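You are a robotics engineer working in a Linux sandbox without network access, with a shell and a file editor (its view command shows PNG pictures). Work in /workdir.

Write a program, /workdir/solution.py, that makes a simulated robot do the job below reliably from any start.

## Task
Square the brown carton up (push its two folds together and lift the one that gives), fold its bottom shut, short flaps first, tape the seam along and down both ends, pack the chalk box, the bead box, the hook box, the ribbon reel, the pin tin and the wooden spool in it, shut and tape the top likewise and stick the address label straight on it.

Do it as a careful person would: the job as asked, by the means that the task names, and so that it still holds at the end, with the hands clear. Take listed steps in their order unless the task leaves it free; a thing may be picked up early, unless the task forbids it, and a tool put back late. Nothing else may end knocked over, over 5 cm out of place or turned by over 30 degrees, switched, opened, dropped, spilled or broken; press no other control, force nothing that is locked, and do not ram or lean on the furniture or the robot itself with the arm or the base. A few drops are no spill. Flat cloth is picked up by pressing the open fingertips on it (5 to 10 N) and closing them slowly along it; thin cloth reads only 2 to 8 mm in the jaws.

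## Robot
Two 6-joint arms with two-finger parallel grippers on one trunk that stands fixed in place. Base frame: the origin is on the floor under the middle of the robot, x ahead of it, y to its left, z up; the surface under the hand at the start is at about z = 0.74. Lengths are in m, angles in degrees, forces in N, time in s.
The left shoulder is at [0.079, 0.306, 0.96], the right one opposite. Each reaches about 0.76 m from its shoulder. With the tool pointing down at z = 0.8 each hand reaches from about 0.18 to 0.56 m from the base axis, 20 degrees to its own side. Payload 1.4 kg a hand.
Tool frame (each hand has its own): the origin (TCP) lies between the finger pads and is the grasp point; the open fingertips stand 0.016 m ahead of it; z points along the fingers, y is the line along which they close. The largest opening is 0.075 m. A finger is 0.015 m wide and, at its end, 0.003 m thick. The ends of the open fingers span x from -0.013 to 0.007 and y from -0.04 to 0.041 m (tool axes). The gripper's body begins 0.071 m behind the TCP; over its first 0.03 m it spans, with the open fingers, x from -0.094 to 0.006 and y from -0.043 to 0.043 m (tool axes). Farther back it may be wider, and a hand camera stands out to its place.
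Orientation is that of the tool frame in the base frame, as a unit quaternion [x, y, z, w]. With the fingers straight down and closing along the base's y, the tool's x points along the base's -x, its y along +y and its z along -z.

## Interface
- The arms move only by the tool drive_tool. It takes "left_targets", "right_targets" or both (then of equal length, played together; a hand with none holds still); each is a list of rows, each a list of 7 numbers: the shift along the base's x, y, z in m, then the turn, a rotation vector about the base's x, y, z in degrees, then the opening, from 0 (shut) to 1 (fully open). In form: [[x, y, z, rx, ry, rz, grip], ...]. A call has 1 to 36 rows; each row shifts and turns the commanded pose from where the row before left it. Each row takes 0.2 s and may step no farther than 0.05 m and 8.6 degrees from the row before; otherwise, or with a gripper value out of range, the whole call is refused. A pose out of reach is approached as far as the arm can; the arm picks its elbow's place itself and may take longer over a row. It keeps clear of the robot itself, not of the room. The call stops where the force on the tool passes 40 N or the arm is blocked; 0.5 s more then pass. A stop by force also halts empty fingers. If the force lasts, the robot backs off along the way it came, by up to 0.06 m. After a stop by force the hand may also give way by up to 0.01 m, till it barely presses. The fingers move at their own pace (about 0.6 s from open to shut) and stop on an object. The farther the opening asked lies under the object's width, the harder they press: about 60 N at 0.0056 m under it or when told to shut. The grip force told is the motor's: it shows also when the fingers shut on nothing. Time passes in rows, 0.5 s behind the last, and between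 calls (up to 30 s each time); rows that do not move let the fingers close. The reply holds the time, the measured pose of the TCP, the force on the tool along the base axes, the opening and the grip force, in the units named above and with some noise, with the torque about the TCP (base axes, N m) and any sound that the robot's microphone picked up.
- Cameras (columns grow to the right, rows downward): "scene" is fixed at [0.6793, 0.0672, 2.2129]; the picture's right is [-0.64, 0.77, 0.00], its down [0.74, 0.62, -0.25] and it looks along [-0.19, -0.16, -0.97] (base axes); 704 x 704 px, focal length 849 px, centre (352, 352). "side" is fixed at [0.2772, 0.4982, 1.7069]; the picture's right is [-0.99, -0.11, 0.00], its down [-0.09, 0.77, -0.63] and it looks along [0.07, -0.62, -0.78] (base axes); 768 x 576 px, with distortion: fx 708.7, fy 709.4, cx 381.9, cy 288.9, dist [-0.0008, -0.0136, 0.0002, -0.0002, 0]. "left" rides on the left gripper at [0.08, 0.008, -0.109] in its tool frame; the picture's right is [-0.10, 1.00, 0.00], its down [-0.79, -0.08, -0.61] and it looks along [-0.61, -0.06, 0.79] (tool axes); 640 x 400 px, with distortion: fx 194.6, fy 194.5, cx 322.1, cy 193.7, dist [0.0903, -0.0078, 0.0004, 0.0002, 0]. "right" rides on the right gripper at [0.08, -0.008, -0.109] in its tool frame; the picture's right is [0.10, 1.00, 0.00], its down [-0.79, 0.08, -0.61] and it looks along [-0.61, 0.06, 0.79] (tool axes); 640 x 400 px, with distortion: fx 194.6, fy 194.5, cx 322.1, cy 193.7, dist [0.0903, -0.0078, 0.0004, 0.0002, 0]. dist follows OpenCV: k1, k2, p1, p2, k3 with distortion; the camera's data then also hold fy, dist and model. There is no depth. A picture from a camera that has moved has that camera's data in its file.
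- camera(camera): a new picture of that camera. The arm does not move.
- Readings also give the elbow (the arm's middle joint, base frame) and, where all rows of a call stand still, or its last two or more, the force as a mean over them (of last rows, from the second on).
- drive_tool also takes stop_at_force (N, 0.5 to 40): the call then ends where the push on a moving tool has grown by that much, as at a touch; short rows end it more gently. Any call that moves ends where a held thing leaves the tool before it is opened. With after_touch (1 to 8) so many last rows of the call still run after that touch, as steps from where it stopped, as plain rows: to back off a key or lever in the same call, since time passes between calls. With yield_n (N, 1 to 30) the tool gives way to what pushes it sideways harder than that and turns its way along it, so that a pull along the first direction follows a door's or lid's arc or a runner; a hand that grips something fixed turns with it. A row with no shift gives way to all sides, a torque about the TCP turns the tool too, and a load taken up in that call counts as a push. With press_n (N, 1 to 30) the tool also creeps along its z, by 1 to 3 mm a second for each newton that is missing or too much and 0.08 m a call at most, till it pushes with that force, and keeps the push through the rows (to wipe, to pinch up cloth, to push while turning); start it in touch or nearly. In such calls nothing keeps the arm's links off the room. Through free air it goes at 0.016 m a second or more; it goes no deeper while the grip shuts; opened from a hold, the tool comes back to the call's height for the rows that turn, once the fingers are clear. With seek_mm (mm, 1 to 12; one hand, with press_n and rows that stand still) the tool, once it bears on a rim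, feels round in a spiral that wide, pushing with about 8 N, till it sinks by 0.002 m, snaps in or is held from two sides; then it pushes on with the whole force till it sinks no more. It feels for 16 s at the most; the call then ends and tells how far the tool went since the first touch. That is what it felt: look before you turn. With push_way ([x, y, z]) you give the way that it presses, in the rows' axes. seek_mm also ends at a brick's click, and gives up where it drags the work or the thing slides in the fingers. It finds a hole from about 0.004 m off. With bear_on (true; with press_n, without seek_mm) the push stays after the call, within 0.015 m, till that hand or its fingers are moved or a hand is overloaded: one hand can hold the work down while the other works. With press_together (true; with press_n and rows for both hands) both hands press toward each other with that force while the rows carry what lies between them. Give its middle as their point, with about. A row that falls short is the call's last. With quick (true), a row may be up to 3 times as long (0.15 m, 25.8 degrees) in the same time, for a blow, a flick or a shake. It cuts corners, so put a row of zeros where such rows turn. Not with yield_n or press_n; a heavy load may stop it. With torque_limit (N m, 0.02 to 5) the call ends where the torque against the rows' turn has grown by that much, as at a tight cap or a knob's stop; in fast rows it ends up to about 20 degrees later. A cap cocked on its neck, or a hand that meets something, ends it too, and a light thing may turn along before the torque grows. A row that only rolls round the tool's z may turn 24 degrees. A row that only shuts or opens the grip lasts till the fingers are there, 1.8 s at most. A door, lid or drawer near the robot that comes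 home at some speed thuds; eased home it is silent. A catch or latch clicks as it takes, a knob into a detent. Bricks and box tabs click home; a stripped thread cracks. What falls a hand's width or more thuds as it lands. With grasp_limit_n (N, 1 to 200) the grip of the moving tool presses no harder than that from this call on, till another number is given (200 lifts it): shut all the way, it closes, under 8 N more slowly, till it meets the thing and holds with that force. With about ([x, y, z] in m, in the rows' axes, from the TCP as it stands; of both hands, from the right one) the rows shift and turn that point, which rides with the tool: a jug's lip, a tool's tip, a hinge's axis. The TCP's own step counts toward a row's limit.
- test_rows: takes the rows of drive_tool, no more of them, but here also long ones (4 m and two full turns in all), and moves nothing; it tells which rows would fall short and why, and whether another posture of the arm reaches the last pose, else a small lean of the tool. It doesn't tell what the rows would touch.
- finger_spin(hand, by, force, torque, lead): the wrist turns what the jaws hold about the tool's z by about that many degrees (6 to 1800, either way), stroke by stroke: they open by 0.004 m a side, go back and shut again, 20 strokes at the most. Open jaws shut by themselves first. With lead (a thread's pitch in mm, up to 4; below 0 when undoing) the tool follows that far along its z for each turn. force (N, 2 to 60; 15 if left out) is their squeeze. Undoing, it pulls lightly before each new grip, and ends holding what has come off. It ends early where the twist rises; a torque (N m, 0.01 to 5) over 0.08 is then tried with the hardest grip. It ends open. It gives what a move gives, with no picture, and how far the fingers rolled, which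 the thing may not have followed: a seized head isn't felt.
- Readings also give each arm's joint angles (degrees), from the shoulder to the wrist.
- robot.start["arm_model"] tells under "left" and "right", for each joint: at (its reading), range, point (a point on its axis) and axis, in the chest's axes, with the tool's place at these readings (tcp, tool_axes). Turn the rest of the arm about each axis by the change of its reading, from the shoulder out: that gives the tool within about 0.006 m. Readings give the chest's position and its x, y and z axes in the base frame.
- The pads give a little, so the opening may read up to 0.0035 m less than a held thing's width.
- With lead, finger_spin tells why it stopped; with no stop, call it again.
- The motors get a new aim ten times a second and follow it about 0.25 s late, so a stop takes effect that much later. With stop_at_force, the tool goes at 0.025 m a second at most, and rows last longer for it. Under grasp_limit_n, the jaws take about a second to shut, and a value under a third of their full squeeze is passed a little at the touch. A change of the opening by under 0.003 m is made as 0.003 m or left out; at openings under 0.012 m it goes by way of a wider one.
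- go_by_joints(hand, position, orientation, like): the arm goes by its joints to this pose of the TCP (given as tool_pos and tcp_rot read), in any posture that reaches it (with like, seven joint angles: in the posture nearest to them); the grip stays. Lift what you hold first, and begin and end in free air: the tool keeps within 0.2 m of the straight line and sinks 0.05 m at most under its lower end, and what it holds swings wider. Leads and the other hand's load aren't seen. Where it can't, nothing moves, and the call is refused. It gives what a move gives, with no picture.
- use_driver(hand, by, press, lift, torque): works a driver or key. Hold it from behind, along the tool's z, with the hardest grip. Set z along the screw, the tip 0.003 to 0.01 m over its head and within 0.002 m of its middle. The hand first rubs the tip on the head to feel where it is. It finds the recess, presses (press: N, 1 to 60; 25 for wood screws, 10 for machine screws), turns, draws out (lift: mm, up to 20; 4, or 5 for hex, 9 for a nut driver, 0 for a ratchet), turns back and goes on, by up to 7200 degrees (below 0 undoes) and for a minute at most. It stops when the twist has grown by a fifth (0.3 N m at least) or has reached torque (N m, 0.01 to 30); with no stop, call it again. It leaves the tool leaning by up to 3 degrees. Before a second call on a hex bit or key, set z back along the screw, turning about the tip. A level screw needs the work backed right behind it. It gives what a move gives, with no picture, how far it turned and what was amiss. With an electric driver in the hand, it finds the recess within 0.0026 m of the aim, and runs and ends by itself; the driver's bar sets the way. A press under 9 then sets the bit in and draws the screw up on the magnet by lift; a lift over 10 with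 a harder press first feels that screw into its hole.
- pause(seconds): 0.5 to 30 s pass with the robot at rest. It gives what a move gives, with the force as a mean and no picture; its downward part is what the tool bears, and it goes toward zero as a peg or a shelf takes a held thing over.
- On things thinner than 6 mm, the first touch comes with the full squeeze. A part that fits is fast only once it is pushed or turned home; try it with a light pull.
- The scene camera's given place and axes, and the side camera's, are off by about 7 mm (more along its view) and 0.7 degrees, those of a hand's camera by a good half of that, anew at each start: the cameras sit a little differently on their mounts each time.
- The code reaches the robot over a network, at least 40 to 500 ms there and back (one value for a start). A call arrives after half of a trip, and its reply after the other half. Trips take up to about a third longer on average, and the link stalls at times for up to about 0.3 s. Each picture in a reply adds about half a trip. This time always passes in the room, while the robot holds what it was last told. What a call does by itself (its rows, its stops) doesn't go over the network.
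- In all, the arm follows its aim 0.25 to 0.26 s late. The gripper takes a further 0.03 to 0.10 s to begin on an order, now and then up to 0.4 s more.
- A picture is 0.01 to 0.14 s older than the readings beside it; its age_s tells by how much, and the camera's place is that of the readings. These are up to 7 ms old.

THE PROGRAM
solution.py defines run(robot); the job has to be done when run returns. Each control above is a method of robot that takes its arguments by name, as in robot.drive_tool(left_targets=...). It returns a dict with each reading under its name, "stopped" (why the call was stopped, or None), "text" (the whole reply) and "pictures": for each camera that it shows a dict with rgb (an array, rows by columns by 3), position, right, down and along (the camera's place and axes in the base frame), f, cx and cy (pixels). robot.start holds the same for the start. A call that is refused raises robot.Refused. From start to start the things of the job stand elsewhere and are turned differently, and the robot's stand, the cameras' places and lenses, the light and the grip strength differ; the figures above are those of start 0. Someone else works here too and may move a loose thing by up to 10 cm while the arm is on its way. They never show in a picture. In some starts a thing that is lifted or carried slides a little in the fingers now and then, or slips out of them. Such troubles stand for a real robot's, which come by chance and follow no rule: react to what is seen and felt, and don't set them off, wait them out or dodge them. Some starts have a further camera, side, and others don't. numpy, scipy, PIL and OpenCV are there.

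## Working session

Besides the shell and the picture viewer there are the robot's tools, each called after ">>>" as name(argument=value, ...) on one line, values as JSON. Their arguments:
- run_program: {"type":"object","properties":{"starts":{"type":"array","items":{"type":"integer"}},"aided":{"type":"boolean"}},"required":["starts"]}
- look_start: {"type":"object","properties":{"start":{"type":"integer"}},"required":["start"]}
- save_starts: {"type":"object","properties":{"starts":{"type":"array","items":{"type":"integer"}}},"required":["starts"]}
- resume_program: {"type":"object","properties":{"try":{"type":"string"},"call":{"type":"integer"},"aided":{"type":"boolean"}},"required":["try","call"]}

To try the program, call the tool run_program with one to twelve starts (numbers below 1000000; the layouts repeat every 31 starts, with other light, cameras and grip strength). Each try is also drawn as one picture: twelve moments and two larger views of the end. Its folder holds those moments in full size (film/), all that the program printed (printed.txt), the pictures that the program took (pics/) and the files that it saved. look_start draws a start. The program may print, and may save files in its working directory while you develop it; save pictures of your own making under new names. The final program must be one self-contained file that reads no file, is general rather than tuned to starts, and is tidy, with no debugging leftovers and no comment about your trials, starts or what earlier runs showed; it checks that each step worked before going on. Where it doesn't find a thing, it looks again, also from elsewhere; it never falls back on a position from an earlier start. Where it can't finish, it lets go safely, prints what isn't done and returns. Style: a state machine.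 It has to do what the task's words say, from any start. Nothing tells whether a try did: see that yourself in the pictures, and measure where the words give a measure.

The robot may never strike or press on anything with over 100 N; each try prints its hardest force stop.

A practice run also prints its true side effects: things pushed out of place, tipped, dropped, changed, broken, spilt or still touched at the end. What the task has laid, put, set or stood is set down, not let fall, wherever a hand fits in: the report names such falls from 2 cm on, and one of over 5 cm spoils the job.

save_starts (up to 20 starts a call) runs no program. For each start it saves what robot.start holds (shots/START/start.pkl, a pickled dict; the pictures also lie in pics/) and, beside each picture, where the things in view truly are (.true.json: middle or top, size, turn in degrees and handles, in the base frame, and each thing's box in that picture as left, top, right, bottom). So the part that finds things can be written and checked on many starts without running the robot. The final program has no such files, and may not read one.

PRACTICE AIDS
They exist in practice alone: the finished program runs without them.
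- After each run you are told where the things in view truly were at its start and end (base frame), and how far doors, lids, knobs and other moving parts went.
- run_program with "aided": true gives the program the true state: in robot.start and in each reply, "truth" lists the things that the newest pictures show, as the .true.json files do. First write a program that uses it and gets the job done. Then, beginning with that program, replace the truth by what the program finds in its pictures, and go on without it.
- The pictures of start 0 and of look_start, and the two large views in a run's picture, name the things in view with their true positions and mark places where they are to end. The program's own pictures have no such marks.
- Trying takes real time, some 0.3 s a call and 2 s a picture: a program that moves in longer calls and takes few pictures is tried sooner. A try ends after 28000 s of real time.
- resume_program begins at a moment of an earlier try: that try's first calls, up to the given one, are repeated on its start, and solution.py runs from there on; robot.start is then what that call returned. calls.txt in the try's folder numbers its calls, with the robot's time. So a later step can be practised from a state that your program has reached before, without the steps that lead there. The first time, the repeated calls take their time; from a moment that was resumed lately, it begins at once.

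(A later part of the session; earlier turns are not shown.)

```bash
cd /workdir; sed -n 1,290p src/plan.py
```

```text
from room import *


# ---------------------------------------------------------------- poses for the work on the carton

def lying_flat(middle, yaw):
    e = heading(yaw)
    return Carton(frame(vec(*middle[:2], TABLE + BOARD) - WIDTH / 2 * e, np.column_stack([e, UP, cross(e, UP)])), 2)


def upright(middle, yaw, sealed, **flaps):
    z = TABLE + RIM['N'] + (BOARD if sealed else FLAP)
    return Carton(frame(vec(*middle[:2], z) - WIDTH / 2 * heading(yaw + 90), rz(yaw)), 90, flaps, sealed)


def near_foot(C):
    return vec(*(C.T[:3, 3] - BOARD * C.f)[:2], TABLE)


def tilted(C, angle):
    """A standing carton, tipped toward the robot over its near lower edge."""
    return C.but(about(near_foot(C), turn(C.e, angle)) @ C.T)


def rolled_up(C):
    """The standing carton that would become this lying one if it were tipped over."""
    standing_here = upright(C.middle, C.yaw, C.sealed).but(skew=C.skew)
    return standing_here.but(shifted(standing_here.T, (C.T - tilted(standing_here, 90).T)[:3, 3] * (1, 1, 0)))


def free_room(C, room, blocks):
    """How many millimetres the carton stays clear of the blocks and of the table's front edge."""
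    P = C.points()
    return 1000 * min(distances(P, blocks).min() - 0.008, room.inland(P) - 0.005)


def pin_pose(C, R, along):
    return tipped(C.T[:3, 3] + along * C.e + (RIM['L'] + FLAP) * C.w, R)


def fold_pose(C, R, depth, angle):
    return tipped(C.T[:3, 3] + LENGTH / 2 * C.e + depth * C.w + WIDTH * C.but(skew=angle).g, R)


def plan_squaring(C, blocks):
    """How the left hand pins the lower layer and how the right one lifts the right fold."""
    pins = [(axes(-UP - ahead * C.w + aside * C.e, -C.w), along)
            for ahead, aside, along in variants((0.72, 0.58, 0.45), (0.3, 0.6, 0.9), (0.02, -0.01, -0.04))]
    lifters = [(pointing(C.yaw + 180 + az, dip, roll), depth)
               for az, dip, roll, depth in variants((-10, -35, 15), (63, 55, 72), (90, -90), (0.035, -0.02))]
    margin, lifter = best(lifters, lambda o: (comfort({'right': fold_pose(C, *o, a)}, 0, blocks) for a in (2, 90, 135)))
    if margin < 0:
        return margin, None
    shapes = {a: blocks + C.but(skew=a).blocks() for a in (135, 2, 90, 60)}

    def margins(option):
        for a in shapes:
            yield comfort({'left': pin_pose(C, *option), 'right': fold_pose(C, *lifter, a)}, 0, shapes[a])

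    margin, pin = best(pins, margins, 12)
    return margin, (pin, lifter)


def folds(C, depth, out=0.011):
    """Points beside the flat carton's two folds, one for each hand."""
    left = C.T[:3, 3] - (LENGTH / 2 + out) * C.e + depth * C.w
    return {'left': left, 'right': left + (LENGTH + WIDTH + 2 * out) * C.e}


ROLLS = (-90, -45, 0, 45, 90)
BITING = [(45, 30, -30), (45, 30, 0), (0, 10, -90), (15, 10, -90), (30, 25, 0), (55, 30, -15), (45, 40, -15), (30, 50, -15),
          (0, 50, 0), (0, 50, -45), (0, 50, -90)]


def clamping(points, hand, option):
    """One of two hands whose shut fingertips hold the carton between them at a pair of points."""
    swing, dip, roll = option
    return tipped(points[hand], pointing(azimuth(points[other(hand)] - points[hand]) + SIDE[hand] * swing, dip, SIDE[hand] * roll))


def plan_clamp(stations, options, enough=15.0):
    """For each hand, how it points while the carton is taken through stations: pairs of points and the blocks there."""
    plans = {}
    for hand in HANDS:
        def margins(option):
            for points, blocks in stations:
                yield comfort({h: clamping(points, h, o) for h, o in (plans | {hand: option}).items()}, 0, blocks)

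        margin, plans[hand] = best(options, margins, enough)
    return margin, plans


def plan_slide(C, goal, blocks):
    def plan(depth):
        return plan_clamp([(folds(c, depth), blocks) for c in (C, goal)], variants((10, 30, -10, 45), (55, 65, 45, 75, 35), ROLLS))

    margin, depth = best((0, 0.04, -0.04, 0.08, -0.08), lambda d: [plan(d)[0]], 10)
    return margin, (plan(depth)[1], depth)


def squaring_margins(C, room, blocks):
    yield 1000 * min(distances(C.but(skew=a).points(), blocks).min() for a in (135, 2)) + 3
    yield 1000 * room.inland(pin_pose(C, np.eye(3), 0)[:3, 3]) - 30
    yield plan_squaring(C, blocks)[0]


def squaring_place(C, room, blocks):
    """The nearest place where the flat carton can be squared up."""
    middle = C.T[:3, 3] + WIDTH / 2 * C.e
    yaws = sorted([C.yaw, -110, -102, -94, -86], key=lambda yaw: abs(yaw - C.yaw))
    margin, spot = best(places(*middle[:2], yaws), lambda spot: squaring_margins(lying_flat(*spot), room, blocks), 10)
    return margin, lying_flat(*spot)


def on_far_flap(C, dip, roll, above=0.0):
    """The hand with its jaws round the edge of the far flap, or with their middle that much above it."""
    R = pointing(C.yaw + 90, dip, roll)
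    edge = C.hinge('F')[0] + FLAP * turn(C.e, C.flaps['F']) @ C.w + BOARD / 2 * C.f
    return frame(edge + 0.011 * R[:, 2] + above * cross(C.e, R[:, 2]), R)


def raising(lying, end, dip, roll, height):
    """Carton and hand on the way from lying to standing. The upper flap first rests on the lower jaw and is then held."""
    start, steps = rolled_up(lying), []
    for share, tilt, lift, above in ((0, 90, 0, 0.008), (0, 78, 0, 0.015), (0, 62, 0, 0.008), (0.15, 50, 0.7 * height, 0),
                                     (0.6, 38, height, 0), (1, 26, height, 0), (1, 14, 0.002, 0), (1, 7, 0, 0)):
        C = tilted(start.but(blend(start.T, end.T, share)), tilt)
        C = C.but(shifted(C.T, lift * UP), F=lying.flaps['F'])
        steps.append((C, on_far_flap(C, float(np.clip(94 - tilt, dip, 82)), roll, above)))
    return steps


def plan_raising(lying, end, blocks):
    def margins(option):
        steps = raising(lying, end, *option)
        yield comfort({'right': backed(steps[0][1], 0.035)}, 0.04, blocks) + 4
        for C, T in steps[::-1]:
            yield comfort({'right': T}, 0, blocks)
        for C, T in steps[3:-1]:
            yield 1000 * distances(C.points(), blocks).min()

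    return best(variants((30, 37, 44), (-90, 90), (0.02, 0.06)), margins, 8)


SWING_HEIGHT, PIVOT, HANDLE = 0.09, (-0.058, -0.032), (0.0, 0.03)


def ends(C, place, out=0.0, lift=0.0):
    """The points of the two end walls at a place across the carton and up from its middle."""
    return {h: C.middle + place[0] * C.g + (place[1] + lift) * UP - SIDE[h] * (END + out) * C.e for h in HANDS}


def plan_carry(C, goal, blocks):
    stations = [(ends(c, HANDLE, out), blocks + [c.solid()]) for c in (C, goal) for out in (0, 0.02)]
    return plan_clamp(stations, variants((10, 35, 55, 70, 85), (55, 45, 65, 75), ROLLS))


def swung(C, angle):
    return C.but(shifted(about(ends(C, PIVOT)['left'], turn(C.e, -angle)) @ C.T, SWING_HEIGHT * UP))


def turned_over(C):
    """The lying carton that a standing one swings into. Its open end is now the one that is worked on."""
    T = swung(C, 90).T @ frame(WIDTH * heading(C.skew), rx(180))
    return Carton(shifted(T, (TABLE + BOARD - T[2, 3]) * UP - 0.05 * C.f), 180 - C.skew, sealed=True)


def plan_swing(C, blocks, tried=()):
    around = blocks + [Block(frame(C.middle, rz(C.yaw)), (END, 0.17, 0.2), True)]
    stations = [(ends(C, PIVOT, *place), around) for place in ((0, 0), (0, SWING_HEIGHT), (0.02, 0))]
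    return plan_clamp(stations, [option for option in BITING if option not in tried], 8)


def bent(C, k, T, angle):
    """Where a hand that holds a flap comes to be when the flap is bent inward by an angle."""
    p, n, _ = C.hinge(k)
    return about(p, turn(cross(UP, n), angle)) @ T


BEND, PRESS, DEPTH = {'L': 48, 'R': 48, 'N': 88, 'F': 88}, 128, 0.034


def flap_hold(C, k, hand, lean, along, s):
    """The hand on an upright flap: from above near its middle, from the side near its end."""
    p, n, t = C.hinge(k)
    if along < 0.09:
        return frame(p + 0.063 * UP - BOARD / 2 * n + along * t, axes(turn(n, lean) @ -UP, s * n))
    return frame(p + 0.06 * UP - BOARD / 2 * n - along * SIDE[hand] * t, axes(heading(azimuth(SIDE[hand] * t), lean), s * n))


def plan_bend(C, k, angle, blocks, goal=None):
    """A hand and its hold on a flap, with which it can draw the carton to the goal and bend the flap."""
    goal = goal or C
    here, there = (blocks + c.blocks(without=k) for c in (C, goal))
    if k in 'LR' or angle < 0:
        holds = variants(HANDS[::-1], (0, 15, -15, 30, -30, 45, -45), (0, -0.025, 0.025), (1, -1))
    else:
        holds = [(hand, *hold) for hand in HANDS for hold in variants((20, 10, 30, 0, 40), [0.098], (1, -1))]

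    def margins(hold):
        first, last, left = (bent(c, k, flap_hold(c, k, *hold), a) for c, a in ((C, C.flaps[k]), (goal, angle), (goal, 0.55 * angle)))
        for pose, around in ((last, there), (backed(first, 0.045), here), (first, here), (backed(left, 0.04), there)):
            yield comfort({hold[0]: pose}, 0.03, around)

    return best(holds, margins)


def pressing(C, hand, option, angle):
    """The pose with the fingertips on a short flap at an angle, the point that they touch and the way that they push."""
    swing, dip, roll = option
    p, n, _ = C.hinge('L' if hand == 'left' else 'R')
    c, s = cos_sin(angle)
    point, push = p + 0.06 * (c * UP + s * n), c * n - s * UP
    R = pointing(azimuth(n) + SIDE[hand] * swing, dip - 10 * ramp(-angle, -PRESS, -85), SIDE[hand] * roll)
    return tipped(point - (BOARD + 0.003) * push, R), point, push


def plan_press(C, blocks):
    """For each hand, how it points while it presses its short flap down."""
    shapes = {a: blocks + C.but(L=a, R=a).blocks() for a in (PRESS, 30, 90)}
    options = variants((0, 15, 30, -15, 45), (55, 62, 70), (0, 20, -20, 40, -40))
    plans = {}
    for hand in HANDS:
        def margins(option):
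            for a in shapes:
                yield comfort({h: pressing(C, h, o, a)[0] for h, o in (plans | {hand: option}).items()}, 0, shapes[a])

        margin, plans[hand] = best(options, margins)
    return margin, plans


def astride(C, k, option, opening, depth):
    """The hand with one jaw on the outside of an end wall and its fingertips at a depth under the crease."""
    _, dip, along, roll = option
    p, n, t = C.hinge(k)
    return tipped(p + (opening / 2 - BOARD) * n + along * t - depth * UP, pointing(azimuth(t), dip, roll))


def plan_squeeze(C, k, blocks):
    around = blocks + C.but(L=90, R=90).blocks(without=k)

    def margins(option):
        for opening, depth in ((0.07, -0.05), (0.056, DEPTH), (0.014, DEPTH)):
            yield comfort({option[0]: astride(C, k, option, opening, depth)}, opening, around)

    return best(variants(HANDS[::-1], (84, 78, 90, 96), (-0.03, -0.045, -0.015), [0]), margins, 6)


# ---------------------------------------------------------------- poses for the work with the tape gun

ROLLER, ROLLER_RADIUS, GUN_MIDDLE, GUN_WEIGHT = vec(0.232, -0.035, 0), 0.014, vec(0.112, 0.01, 0), 3.7
GUN_BALLS = np.array([[u, v, 0, r] for u, v, r in [
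    (-0.04, 0, 0.022), (-0.015, 0, 0.022), (0.01, 0, 0.022), (0.06, 0.005, 0.028), (0.1, 0.025, 0.035),
    (0.127, 0.05, 0.035), (0.127, 0, 0.035), (0.152, 0.025, 0.035), (0.19, -0.015, 0.03), (0.228, -0.03, 0.03)]])
PLAIN_HOLD = frame((0.05, 0, 0), pointing(0, 70))
WORK_HOLD = frame((0.04, 0, 0), pointing(0, 65, 180))


def gun_load(hold):
    return np.column_stack([apply(inv(hold), GUN_BALLS[:, :3]), GUN_BALLS[:, 3]])


def lying_gun(place, yaw):
    return frame((*place[:2], TABLE + 0.029), rz(yaw))


def over_gun(G, hold):
    """The pose above a lying gun from which the hand's camera sees all of it."""
    return backed(G @ frame((0.1 * max(hold[0, 0], 0), 0, 0)) @ hold, 0.1)


def gun_margins(G, hold, blocks):
    for T in (G @ hold, backed(G @ hold, 0.07), over_gun(G, hold)):
        yield comfort({'right': T}, 0.05, blocks)


def gun_rest(home, room, blocks):
    """Where the gun can lie near its home so that it can be taken with either hold."""
    def margins(spot):
        G = lying_gun(*spot)
        P = apply(G, GUN_BALLS[:, :3])
        yield 1000 * min((distances(P, blocks) - GUN_BALLS[:, 3]).min() - 0.01, room.inland(P) - 0.01)
        for hold in (WORK_HOLD, PLAIN_HOLD):
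            yield from gun_margins(G, hold, blocks)

    margin, spot = best(places(home.place[0] - 0.02, home.place[1] + 0.02, (30, 38, 46, 54, 62, 70)), margins, 10)
    return margin, lying_gun(*spot)


def working_gun(C, along, up, slope):
```

```bash
cd /workdir; cat src/job1.py src/job2.py
```

```text
from eyes import *


# ---------------------------------------------------------------- keeping track of things

SURE = {'flat carton': 0.35, 'rod block': 0.45, 'sheet': 0.55, 'label': 0.72, 'tape gun': 0.8}


def loose(place=0.008, yaw=3.0, skew=0.0, short=0.0, long=0.0, tilt=0.0):
    """How far the carton's pose and shape may be from what is thought."""
    return vec(place, place, 0.002 * tilt, tilt, tilt, yaw, skew, short, short, long, long) + 1e-6


class Bench:
    """What the robot knows of the bench and the carton, and how it finds that out."""

    def __init__(self, robot):
        self.arms = Arms(robot)
        self.eyes = Eyes(robot, self.arms)
        self.room = Room()
        self.carton = self.hold = self.held = self.label = None
        self.slippery, self.packed = [], []

    def around(self, *without):
        """All that a travelling arm has to keep clear of."""
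        return self.room.blocks(*without) + (self.carton.blocks() if self.carton else [])

    def park(self, hands=HANDS):
        for hand in sorted(hands, key=lambda h: -self.arms.pose(h)[2, 3]):
            self.arms.park(hand, self.around())

    def go(self, hand, T, opening=None, blocks=None, **options):
        """Takes a hand to T; the other one, if it is idle and in the way, makes room."""
        goal = arm_balls(hand, reach(hand, T), self.arms.shape(hand))
        if arms_gap(goal, self.arms.balls(other(hand))) < 0.1:
            self.park([other(hand)])
        self.arms.travel(hand, T, self.around() if blocks is None else blocks, opening, **options)

    def go_both(self, poses, opening):
        goal = arm_balls('left', reach('left', poses['left']), hand_balls(opening))
        for hand in HANDS if arms_gap(goal, self.arms.balls('right')) > 0.04 else HANDS[::-1]:
            self.arms.travel(hand, poses[hand], self.around(), opening)

    def region(self, name):
        """Where a thing is looked for: middle, reach, yaw, its swing, and the places that others take up."""
        room = self.room
        if name == 'flat carton':
            return vec(0.47, -0.22, TABLE), (0.28, 0.35), -88, 48
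        if room.bench is None:
            ahead = {'rod block': (0.06, 0.5, 0), 'tape gun': (-0.07, -0.34, 0)}[name]
            return self.carton.middle + ahead, 0.2, 5, 25
        yaw = azimuth(room.bench[:3, 0])
        if name == 'tape gun' and name in room.seen:
            return room.seen[name].place, 0.15, room.seen[name].yaw, 60
        if name in Room.LANDMARKS:
            T = room.bench @ Room.LANDMARKS[name]
            return T[:3, 3], 0.13, azimuth(T[:3, 0]), 25
        if name == 'sheet':
            return apply(room.bench, (0.43, 0.48, 0)), 0.13, yaw, 25
        if name == 'label':
            return apply(room.bench, (0.37, 0.82, 0)), 0.2, yaw - 90, 55
        taken = [standing(apply(room.bench, (*p, 0)), yaw, (1, 1, 0.2)) for p in ((-0.5, 0.8), (0.4, 1.45))]
        taken += [Block(b.T, b.half + 0.012) for n in room.seen if n not in (name, 'rod block') for b in room.shapes(n)]
        taken += [Block(shifted(b.T, lift * UP), b.half + 0.008) for b in self.carton.blocks() for lift in (0.015, 0.035)]
        return apply(room.bench, (0.23, 0.74, 0)), 0.29, 0, 180, taken

    def views_of(self, target, reach):
        """One view after another of a patch of the table: the scene camera's, then the hands' from several sides."""
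        yield self.eyes.look('scene')
        hands = sorted(HANDS, key=lambda h: np.linalg.norm(target - arm_base(h)))
        for i, (x, y) in enumerate(((0, 0), (-0.5, 0), (0.5, 0), (0, -0.5), (0, 0.5))):
            hand = hands[i == 3]
            if self.eyes.watch(hand, target + np.max(reach) * vec(x, y, 0), 0.15, self.around(), 25 * i, distances=(0.3, 0.36, 0.43)):
                yield self.eyes.look(hand)
                yield self.eyes.look('scene')

    def find(self, name, views=()):
        """Looks for a thing, first in the given views and then in new ones."""
        region = self.region(name)
        for view in itertools.chain(views, self.views_of(*region[:2])):
            sighting = search(view, name, *region)
            if sighting.score > SURE.get(name, 0.6):
                yaw = self.room.seen.get(name, sighting).yaw
                return Sighting(sighting.score, sighting.place, yaw + wrap(sighting.yaw - yaw, STENCILS[name].period or 1e-6))
        raise Trouble('the %s was not found' % name)

    def note(self, name, views=()):
        self.room.seen[name] = self.find(name, views)

    def approach(self, hand, name, hover, opening):
        """Takes a hand over a thing and checks that it has not been moved, from there or else from elsewhere."""
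        was = self.room.seen[name]
        self.go(hand, hover(was), opening)
        seen = search(self.eyes.look(hand), name, was.place, 0.03, was.yaw, 30)
        unclear = seen.score < 0.8 * SURE.get(name, 0.6)
        if unclear:
            self.park()
            seen = self.find(name)
        self.room.seen[name] = seen
        if np.linalg.norm(seen.place - was.place) > 0.014 or abs(seen.yaw - was.yaw) > 12:
            raise Trouble('the %s is not where it was seen' % name)
        if unclear:
            self.go(hand, hover(seen), opening)
        return seen

    def review(self):
        """Checks with the scene camera that the loose things in its sight are still in their places."""
        view = self.eyes.look('scene')
        for name in [n for n in ('tape gun', 'label', *ITEMS) if n in self.room.seen]:
            was, eye = self.room.seen[name], view.T[:3, 3]
            P = np.array([apply(was.T, (*p, 0)) + d for p, _, _ in STENCILS[name].parts for d in 0.025 * SHELL[SHELL[:, 2] == 0][::3]])
            far = np.linalg.norm(P - eye, axis=1, keepdims=True)
            if view.shows(P).all() and first_hits(eye, (P - eye) / far, self.carton.blocks())[0].min() > 8:
                sure = SURE.get(name, 0.6)
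                if search(view, name, was.place, 0.004, was.yaw, 0).score < 0.75 * sure:
                    seen = search(view, name, *self.region(name))
                    TRACE('review', name, seen.score, seen.place - was.place)
                    self.room.seen[name] = seen if seen.score > sure else was

    def true_up(self, scene):
        """Views the flat carton from many poses to learn how the arms and cameras truly lie. Returns the views."""
        arms, C, sightings, views = self.arms, self.carton, [], []
        blocks = [Block(b.T, b.half + 0.025) for b in self.around()] + [standing((0.6, 0), 0, (0.85, 2, 0.1))]
        for hand in HANDS:
            poses = [T for T in vantages(hand, C.middle, (0.29, 0.38)) if spare(ik(hand, T)) > 10
                     and comfort({hand: T}, 0, blocks) > 10 and T[2, 3] > TABLE + 0.14]
            joints = np.array([ik(hand, T) for T in poses]) * vec(2, 2, 2, 1, 1, 0.7)
            picked = [0]
            while len(picked) < 5:
                picked.append(int(np.linalg.norm(joints[:, None] - joints[picked], axis=2).min(axis=1).argmax()))
            for i in sorted(picked[1:], key=lambda k: joints[k, 5]) + [0]:
                arms.travel(hand, poses[i], blocks, 0)
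                view = self.eyes.look(hand)
                fit = Fit(C, loose(0, 0), [view])
                views.append(view)
                if fit.found > 80 and fit.support > 0.5:
                    sightings.append((hand, view.reads[hand], fit.moves[0] @ view.tool @ arms.truing[hand].mount,
                                      fit.P[-6:, -6:] * np.outer(view.spread, view.spread)))
            arms.park(hand, blocks)
        again = Fit(C, loose(0.006, 1.5), [self.eyes.look('scene')])
        if again.support < 0.5 or np.linalg.norm(again.shape.middle - C.middle) > 0.004:
            raise Trouble('the carton moved while it was measured')
        truing, slide, misses = calibrate(sightings, C.middle)
        if min(sum(s[0] == h and m < 60 for s, m in zip(sightings, misses)) for h in HANDS) < 3:
            raise Trouble('the views of the carton do not agree')
        arms.true_up(truing)
        self.carton, self.eyes.doubt = C.but(slide @ C.T), 1.0
        scene.pivot, scene.spread = scene.T[:3, 3], vec(0.007, 0.007, 0.012, 0.7, 0.7, 0.7)
        self.eyes.scene_move = Fit(self.carton, loose(0, 0), [scene]).moves[0] @ self.eyes.scene_move
        return [self.eyes.place(view) for view in [scene] + views]

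    def locate(self, spread, watchers=HANDS, cameras=(), guesses=()):
        """Fits the carton to the pictures of the scene camera, of some hands that go to look and of other cameras."""
        watchers = [h for h in watchers if self.eyes.watch(h, self.carton.middle, 0.16, self.around())]
        views, guesses = [self.eyes.look(camera) for camera in ('scene', *watchers, *cameras)], guesses or [self.carton]
        fits = [Fit(C, spread, views) for C in guesses]
        if max(fit.support for fit in fits) < 0.6:
            fits += [Fit(roughly(views[0], C), np.maximum(2 * spread, loose(0.015, 6)), views) for C in guesses]
        fit = max(fits, key=lambda f: f.found * f.support)
        if fit.support < 0.4:
            raise Trouble('the carton does not look as it should')
        self.carton = fit.shape
        return self.carton
from job1 import *


# ---------------------------------------------------------------- handling the carton

CLAMP_FORCE = 6.0


def required(plan, what):
    margin, option = plan
    if margin < 0.5:
        raise Trouble('there is no room to ' + what)
    return option


class Folder(Bench):
    """The moves that shift, open, turn and fold the carton."""

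    def touch_table(self, hand, T):
        """Feels for the table under a pose; returns by how much it seems to lie too high."""
        self.arms.line(hand, shifted(T, (TABLE + 0.012 - apply(T, TIP)[2]) * UP))
        error = self.arms.feel(hand, -0.03 * UP)[2] - TABLE
        if abs(error) > 0.009:
            raise Trouble('something is in the way of the fingers')
        return error

    def clamped(self, points, plans, force, down=0.0):
        """The commands under which the two fingertips push toward each other at the points."""
        way = force * unit(points['right'] - points['left'])
        return {h: loaded(h, clamping(points, h, plans[h]), [(SIDE[h] * way - down * UP, points[h])]) for h in HANDS}

    def slide_flat(self, goal):
        arms, C = self.arms, self.carton
        plans, depth = required(plan_slide(C, goal, self.room.blocks()), 'slide the carton')
        errors = dict.fromkeys(HANDS, 0.0)

        def points(C, out, up):
            return {h: vec(*p[:2], TABLE + errors[h] + up) for h, p in folds(C, depth, out).items()}

        self.go_both(self.clamped(points(C, 0.011, 0.06), plans, 0), 0)
        C = self.unmoved(loose(0.004, 1))
        for h in HANDS:
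            errors[h] = self.touch_table(h, clamping(points(C, 0.011, 0), h, plans[h]))
        arms.both(*[self.clamped(points(C, out, 0.0005), plans, *push) for out, push in ((0.011, [0]), (0.002, [0]), (0.002, (2.5, 1.5)))], step=0.004)
        way = [C.but(blend(C.T, goal.T, s)) for s in (0.25, 0.5, 0.75, 1)]
        arms.both(*[self.clamped(points(c, 0.002, 0.0005), plans, 2.5, 1.5) for c in way], step=0.007)
        self.carton = goal
        arms.both(*[self.clamped(points(goal, 0.011, up), plans, 0) for up in (0.003, 0.07)], step=0.01)

    def unmoved(self, spread):
        """Checks with all cameras that the carton is still where the hands have come for it."""
        was = self.carton
        d, a = gap(was.T, self.locate(spread, (), HANDS).T)
        if d > 0.012 or a > 5:
            raise Trouble('the carton has been moved')
        return self.carton

    def pin_lower_layer(self, pin):
        """Sets the left fingertips on the strip of the lower layer that shows under the upper one; returns their pose."""
        arms, C = self.arms, self.carton
        T = pin_pose(C, *pin)
        T = shifted(T, self.touch_table('left', shifted(T, 0.018 * C.w)) * UP)
        arms.line('left', shifted(T, 0.018 * C.w + 0.0028 * UP), shifted(T, 0.011 * C.w + 0.0028 * UP), step=0.003)
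        arms.settle('left', shifted(T, 0.011 * C.w + 0.0028 * UP), 0.0008)
        arms.shift('left', -0.014 * C.w, step=0.003)
        rise = arms.feel('left', -0.016 * UP - 0.004 * C.w)[2] - apply(T, TIP)[2] + BOARD
        TRACE('rise', rise)
        if not 0.0015 < rise < 0.0068:
            raise Trouble('the finger missed the lower layer')
        return arms.pose('left')

    def open_up(self):
        arms = self.arms
        pin, lifter = required(plan_squaring(self.carton, self.room.blocks()), 'square the carton')
        self.go_both({'left': shifted(pin_pose(self.carton, *pin), 0.018 * self.carton.w + 0.05 * UP),
                      'right': shifted(fold_pose(self.carton, *lifter, 0), 0.018 * self.carton.e + 0.05 * UP)}, 0)
        C = self.unmoved(loose(0.004, 1))
        low = (self.touch_table('right', shifted(fold_pose(C, *lifter, 0), 0.018 * C.e)) - 0.0065) * UP
        arms.line('right', shifted(fold_pose(C, *lifter, 2), low + 0.018 * C.e))
        T = self.pin_lower_layer(pin)
        arms.line('left', loaded('left', T, [(-15 * UP, apply(T, TIP))]), step=0.004)
        C = self.locate(loose(0.004, 1.5), (), HANDS)

        def swing(angles, step):
            arms.line('right', *[shifted(fold_pose(C, *lifter, a), low - 0.009 * C.e * ramp(-a, -90, -30)) for a in angles], step=step)

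        swing(range(2, 43, 8), 0.004)
        self.carton = C.but(skew=42)
        if abs(self.locate(loose(0.004, 1.5, 8), (), HANDS).skew - 42) > 15:
            raise Trouble('the fold did not give')
        C = self.carton
        swing([*range(48, 135, 8), 134, *range(126, 69, -8)], 0.012)
        self.carton = C.but(skew=84)
        arms.shift('right', 0.03 * C.e + 0.03 * UP)
        arms.line('left', T, shifted(T, 0.025 * C.w + 0.012 * UP), step=0.008)

    def pinch(self, hand, force):
        self.arms.grip(hand, 0, grasp_limit_n=force)
        if not 0.0008 < self.arms.width(hand) < 0.008:
            raise Trouble('the fingers missed the flap')

    def let_go(self, hand, opening=0.03, back=0.045):
        self.arms.grip(hand, opening)
        self.arms.line(hand, backed(self.arms.cmd[hand], back))

    def raise_up(self, goal):
        """Stands the lying carton on its far end at the goal, squared."""
        arms, C = self.arms, self.carton
        goal = goal.but(shifted(goal.T, (0 if C.sealed else 0.018) * goal.e))
        option = required(plan_raising(C, goal, self.room.blocks()), 'stand the carton up')
        TRACE('raise', option)
        self.go('right', backed(raising(C, goal, *option)[0][1], 0.04), 0.036)
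        steps = raising(self.unmoved(loose(0.004, 1.5, 2, 1, 2)), goal, *option)
        path = [T for _, T in steps]
        arms.line('right', *path[:2], step=0.01)
        arms.line('right', path[2], step=0.01, opening=0.022)
        self.pinch('right', 30)
        arms.line('right', *path[3:], step=0.012)
        leaning = steps[-1][0]
        self.carton = leaning.but(skew=90 if C.sealed else 78)
        self.carton = self.carton.but(shifted(leaning.T, leaning.hinge('F')[0] - self.carton.hinge('F')[0]))
        for _ in range(0 if C.sealed else 4):
            C = self.locate(loose(0.008, 3, 8, 1, 3, 2), ['left'], ['right'])
            if abs(C.skew - 90) < 2:
                break
            shear = -(WIDTH * C.g @ C.e + math.copysign(0.002, C.g @ C.e)) * heading(C.yaw)
            T = on_far_flap(leaning, 74, option[1])
            leaning = leaning.but(shifted(leaning.T, shear))
            arms.line('right', shifted(T, -0.008 * C.f), shifted(T, shear - 0.008 * C.f), on_far_flap(leaning, 82, option[1]), step=0.008)
            self.carton = C.but(skew=90)
        arms.line('right', on_far_flap(tilted(leaning, -6), 84, option[1]), step=0.005)
        self.let_go('right')
        self.carton = upright(self.carton.middle + 0.015 * leaning.f, self.carton.yaw, C.sealed)

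    def clamp_ends(self, place, plans):
        """Takes the standing carton between two fingertips. Returns the commands for holding it elsewhere."""
        def at(C, lift, force=CLAMP_FORCE, out=0.0):
            return self.clamped(ends(C, place, out, lift), plans, force)

        self.go_both(at(self.carton, 0, 0, 0.02), 0)
        C = self.unmoved(loose(0.004, 1.5, 1))
        self.arms.both(at(C, 0, 0), at(C, 0), step=0.005)
        return at

    def carry(self, goal):
        """Shifts the carton to the goal when its upper end is shut."""
        plans = required(plan_carry(self.carton, goal, self.room.blocks()), 'shift the carton')
        TRACE('carry', plans)
        at, C = self.clamp_ends(HANDLE, plans), self.carton
        self.arms.both(*[at(C.but(blend(C.T, goal.T, s)), 0.004) for s in (0, 0.25, 0.5, 0.75, 1)], step=0.006)
        C = self.carton = C.but(goal.T)
        self.arms.both(at(C, 0), at(C, 0, 0), at(C, 0.01, 0, 0.02), step=0.008)

    def swing_over(self):
        """Lifts the carton by two points off its middle, so that it swings onto its side, and lays it down."""
        plans = required(plan_swing(self.carton, self.room.blocks(), self.slippery), 'turn the carton over')
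        TRACE('swing', plans)
        at, C = self.clamp_ends(PIVOT, plans), self.carton
        self.arms.both(at(C, 0.028), step=0.005)
        leaning = C.but(about(near_foot(C) + (WIDTH + 2 * BOARD) * C.f, turn(C.e, -12)) @ C.T)
        if self.locate(loose(0.004, 1.5, tilt=2), (), HANDS, [C, leaning]).f[2] > -0.08:
            self.slippery += plans.values()
            self.arms.both(at(C, 0.028, 0, 0.02), step=0.008)
            raise Trouble('the fingertips slide on the carton')
        nearer = C.but(shifted(C.T, -0.045 * C.f))
        self.carton = turned_over(C)
        self.arms.both(at(C, SWING_HEIGHT), at(C, 0.06), at(nearer, 0.043), step=0.005)
        PEEK(self)
        self.arms.both(at(nearer, 0.043, 0), at(nearer, 0.05, 0, 0.025), step=0.008)

    def bend(self, k, angle, goal=None):
        """Pinches a flap, draws the carton by it to the goal, if any, and bends it on its crease."""
        arms, C = self.arms, self.carton
        hold = required(plan_bend(C, k, angle, self.room.blocks(), goal), 'bend a flap')
        hand = hold[0]
        TRACE('bend', k, hold)
        self.go(hand, backed(bent(C, k, flap_hold(C, k, *hold), C.flaps[k]), 0.045), 0.035)
        C = self.unmoved(loose(0.004, 1.5, 1.5, 3, 3))
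        arms.line(hand, bent(C, k, flap_hold(C, k, *hold), C.flaps[k]), step=0.012)
        self.pinch(hand, 40 if k in 'LR' else 60)
        lift = 0.005 if k in 'LR' else 0.002
        arms.shift(hand, lift * UP)
        C = C.but(goal.T) if goal else C

        def arc(a, b, lift):
            return [shifted(bent(C, k, flap_hold(C, k, *hold), x), lift * UP) for x in np.linspace(a, b, int(abs(b - a) / 6) + 2)]

        trial = min(angle, C.flaps[k] + 24)
        arms.line(hand, *arc(C.flaps[k], trial, lift), step=0.008)
        TRACE('trial', twist(arms.pose(hand) @ inv(arms.cmd[hand]), arms.cmd[hand][:3, 3]), arms.force(hand))
        if arms.pose(hand)[2, 3] - arms.cmd[hand][2, 3] > 0.016:
            arms.line(hand, *arc(trial, C.flaps[k], 0), step=0.008)
            self.carton = C
            raise Trouble('a flap jams')
        arms.line(hand, *arc(trial, angle, lift), step=0.008)
        PEEK(self)
        arms.line(hand, *arc(angle, 0.53 * angle, 0), step=0.008)
        self.carton = C.but(**{k: 0.48 * angle})
        self.let_go(hand, 0.028)

    def press_short_flaps(self):
        """Presses both short flaps down into the carton, each against the other."""
        arms, C = self.arms, self.carton
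        plans = required(plan_press(C, self.room.blocks()), 'press the short flaps')
        TRACE('press', plans)

        def poses(angles, force, up=0.0):
            spots = {h: pressing(C, h, plans[h], a) for h, a in zip(HANDS, angles)}
            return {h: loaded(h, shifted(T, up * UP), [(force * push, point)]) for h, (T, point, push) in spots.items()}

        self.go_both(poses([C.flaps[k] - 22 for k in 'LR'], 0), 0)
        C = self.unmoved(loose(0.004, 1.5, 1.5, 4, 2))
        start = vec(C.flaps['L'], C.flaps['R'])
        arms.both(poses(start - 5, 0), *[poses(a, 3.5) for a in np.linspace(start + 5, (PRESS, PRESS), 14)], step=0.007)
        arms.both(*[poses((a, a), 3.5) for a in (112, 96, 80)], poses((65, 65), 0), poses((55, 55), 0, 0.06), step=0.012)
        self.carton = C.but(L=69, R=69)

    def squeeze(self, k):
        """Overbends a short flap that is nearly down by squeezing it toward its wall."""
        arms = self.arms
        option = required(plan_squeeze(self.carton, k, self.room.blocks()), 'crease a short flap')
        hand = option[0]
        TRACE('squeeze', k, option)
        self.go(hand, astride(self.carton, k, option, 0.05, -0.05), 0.07)
        C = self.unmoved(loose(0.004, 1.5, 1.5, 4, 2))
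        above = astride(C, k, option, 0.05, -0.036)
        arms.line(hand, above, grasp_limit_n=45)
        arms.settle(hand, above)
        arms.shift(hand, -0.046 * UP, step=0.008)
        miss = arms.tip(hand) - apply(astride(C, k, option, 0.05, 0.01), TIP)
        TRACE('down', miss @ C.T[:3, :3], arms.force(hand))
        if miss[2] > 0.007 or np.linalg.norm(miss) > 0.014:
            arms.line(hand, above, step=0.01)
            raise Trouble('the fingers do not get astride the wall')
        arms.line(hand, astride(C, k, option, 0.052, DEPTH), step=0.008, opening=0.062)
        for opening in (0.046, 0.034, 0.022, 0.013):
            arms.play({hand: [astride(C, k, option, opening, DEPTH)] * 2}, {hand: opening})
        PEEK(self, hand)
        arms.line(hand, astride(C, k, option, 0.048, 0.02), step=0.012, opening=0.06)
        arms.line(hand, astride(C, k, option, 0.048, -0.05), step=0.01)
        self.carton = C.but(**{k: 91})
```

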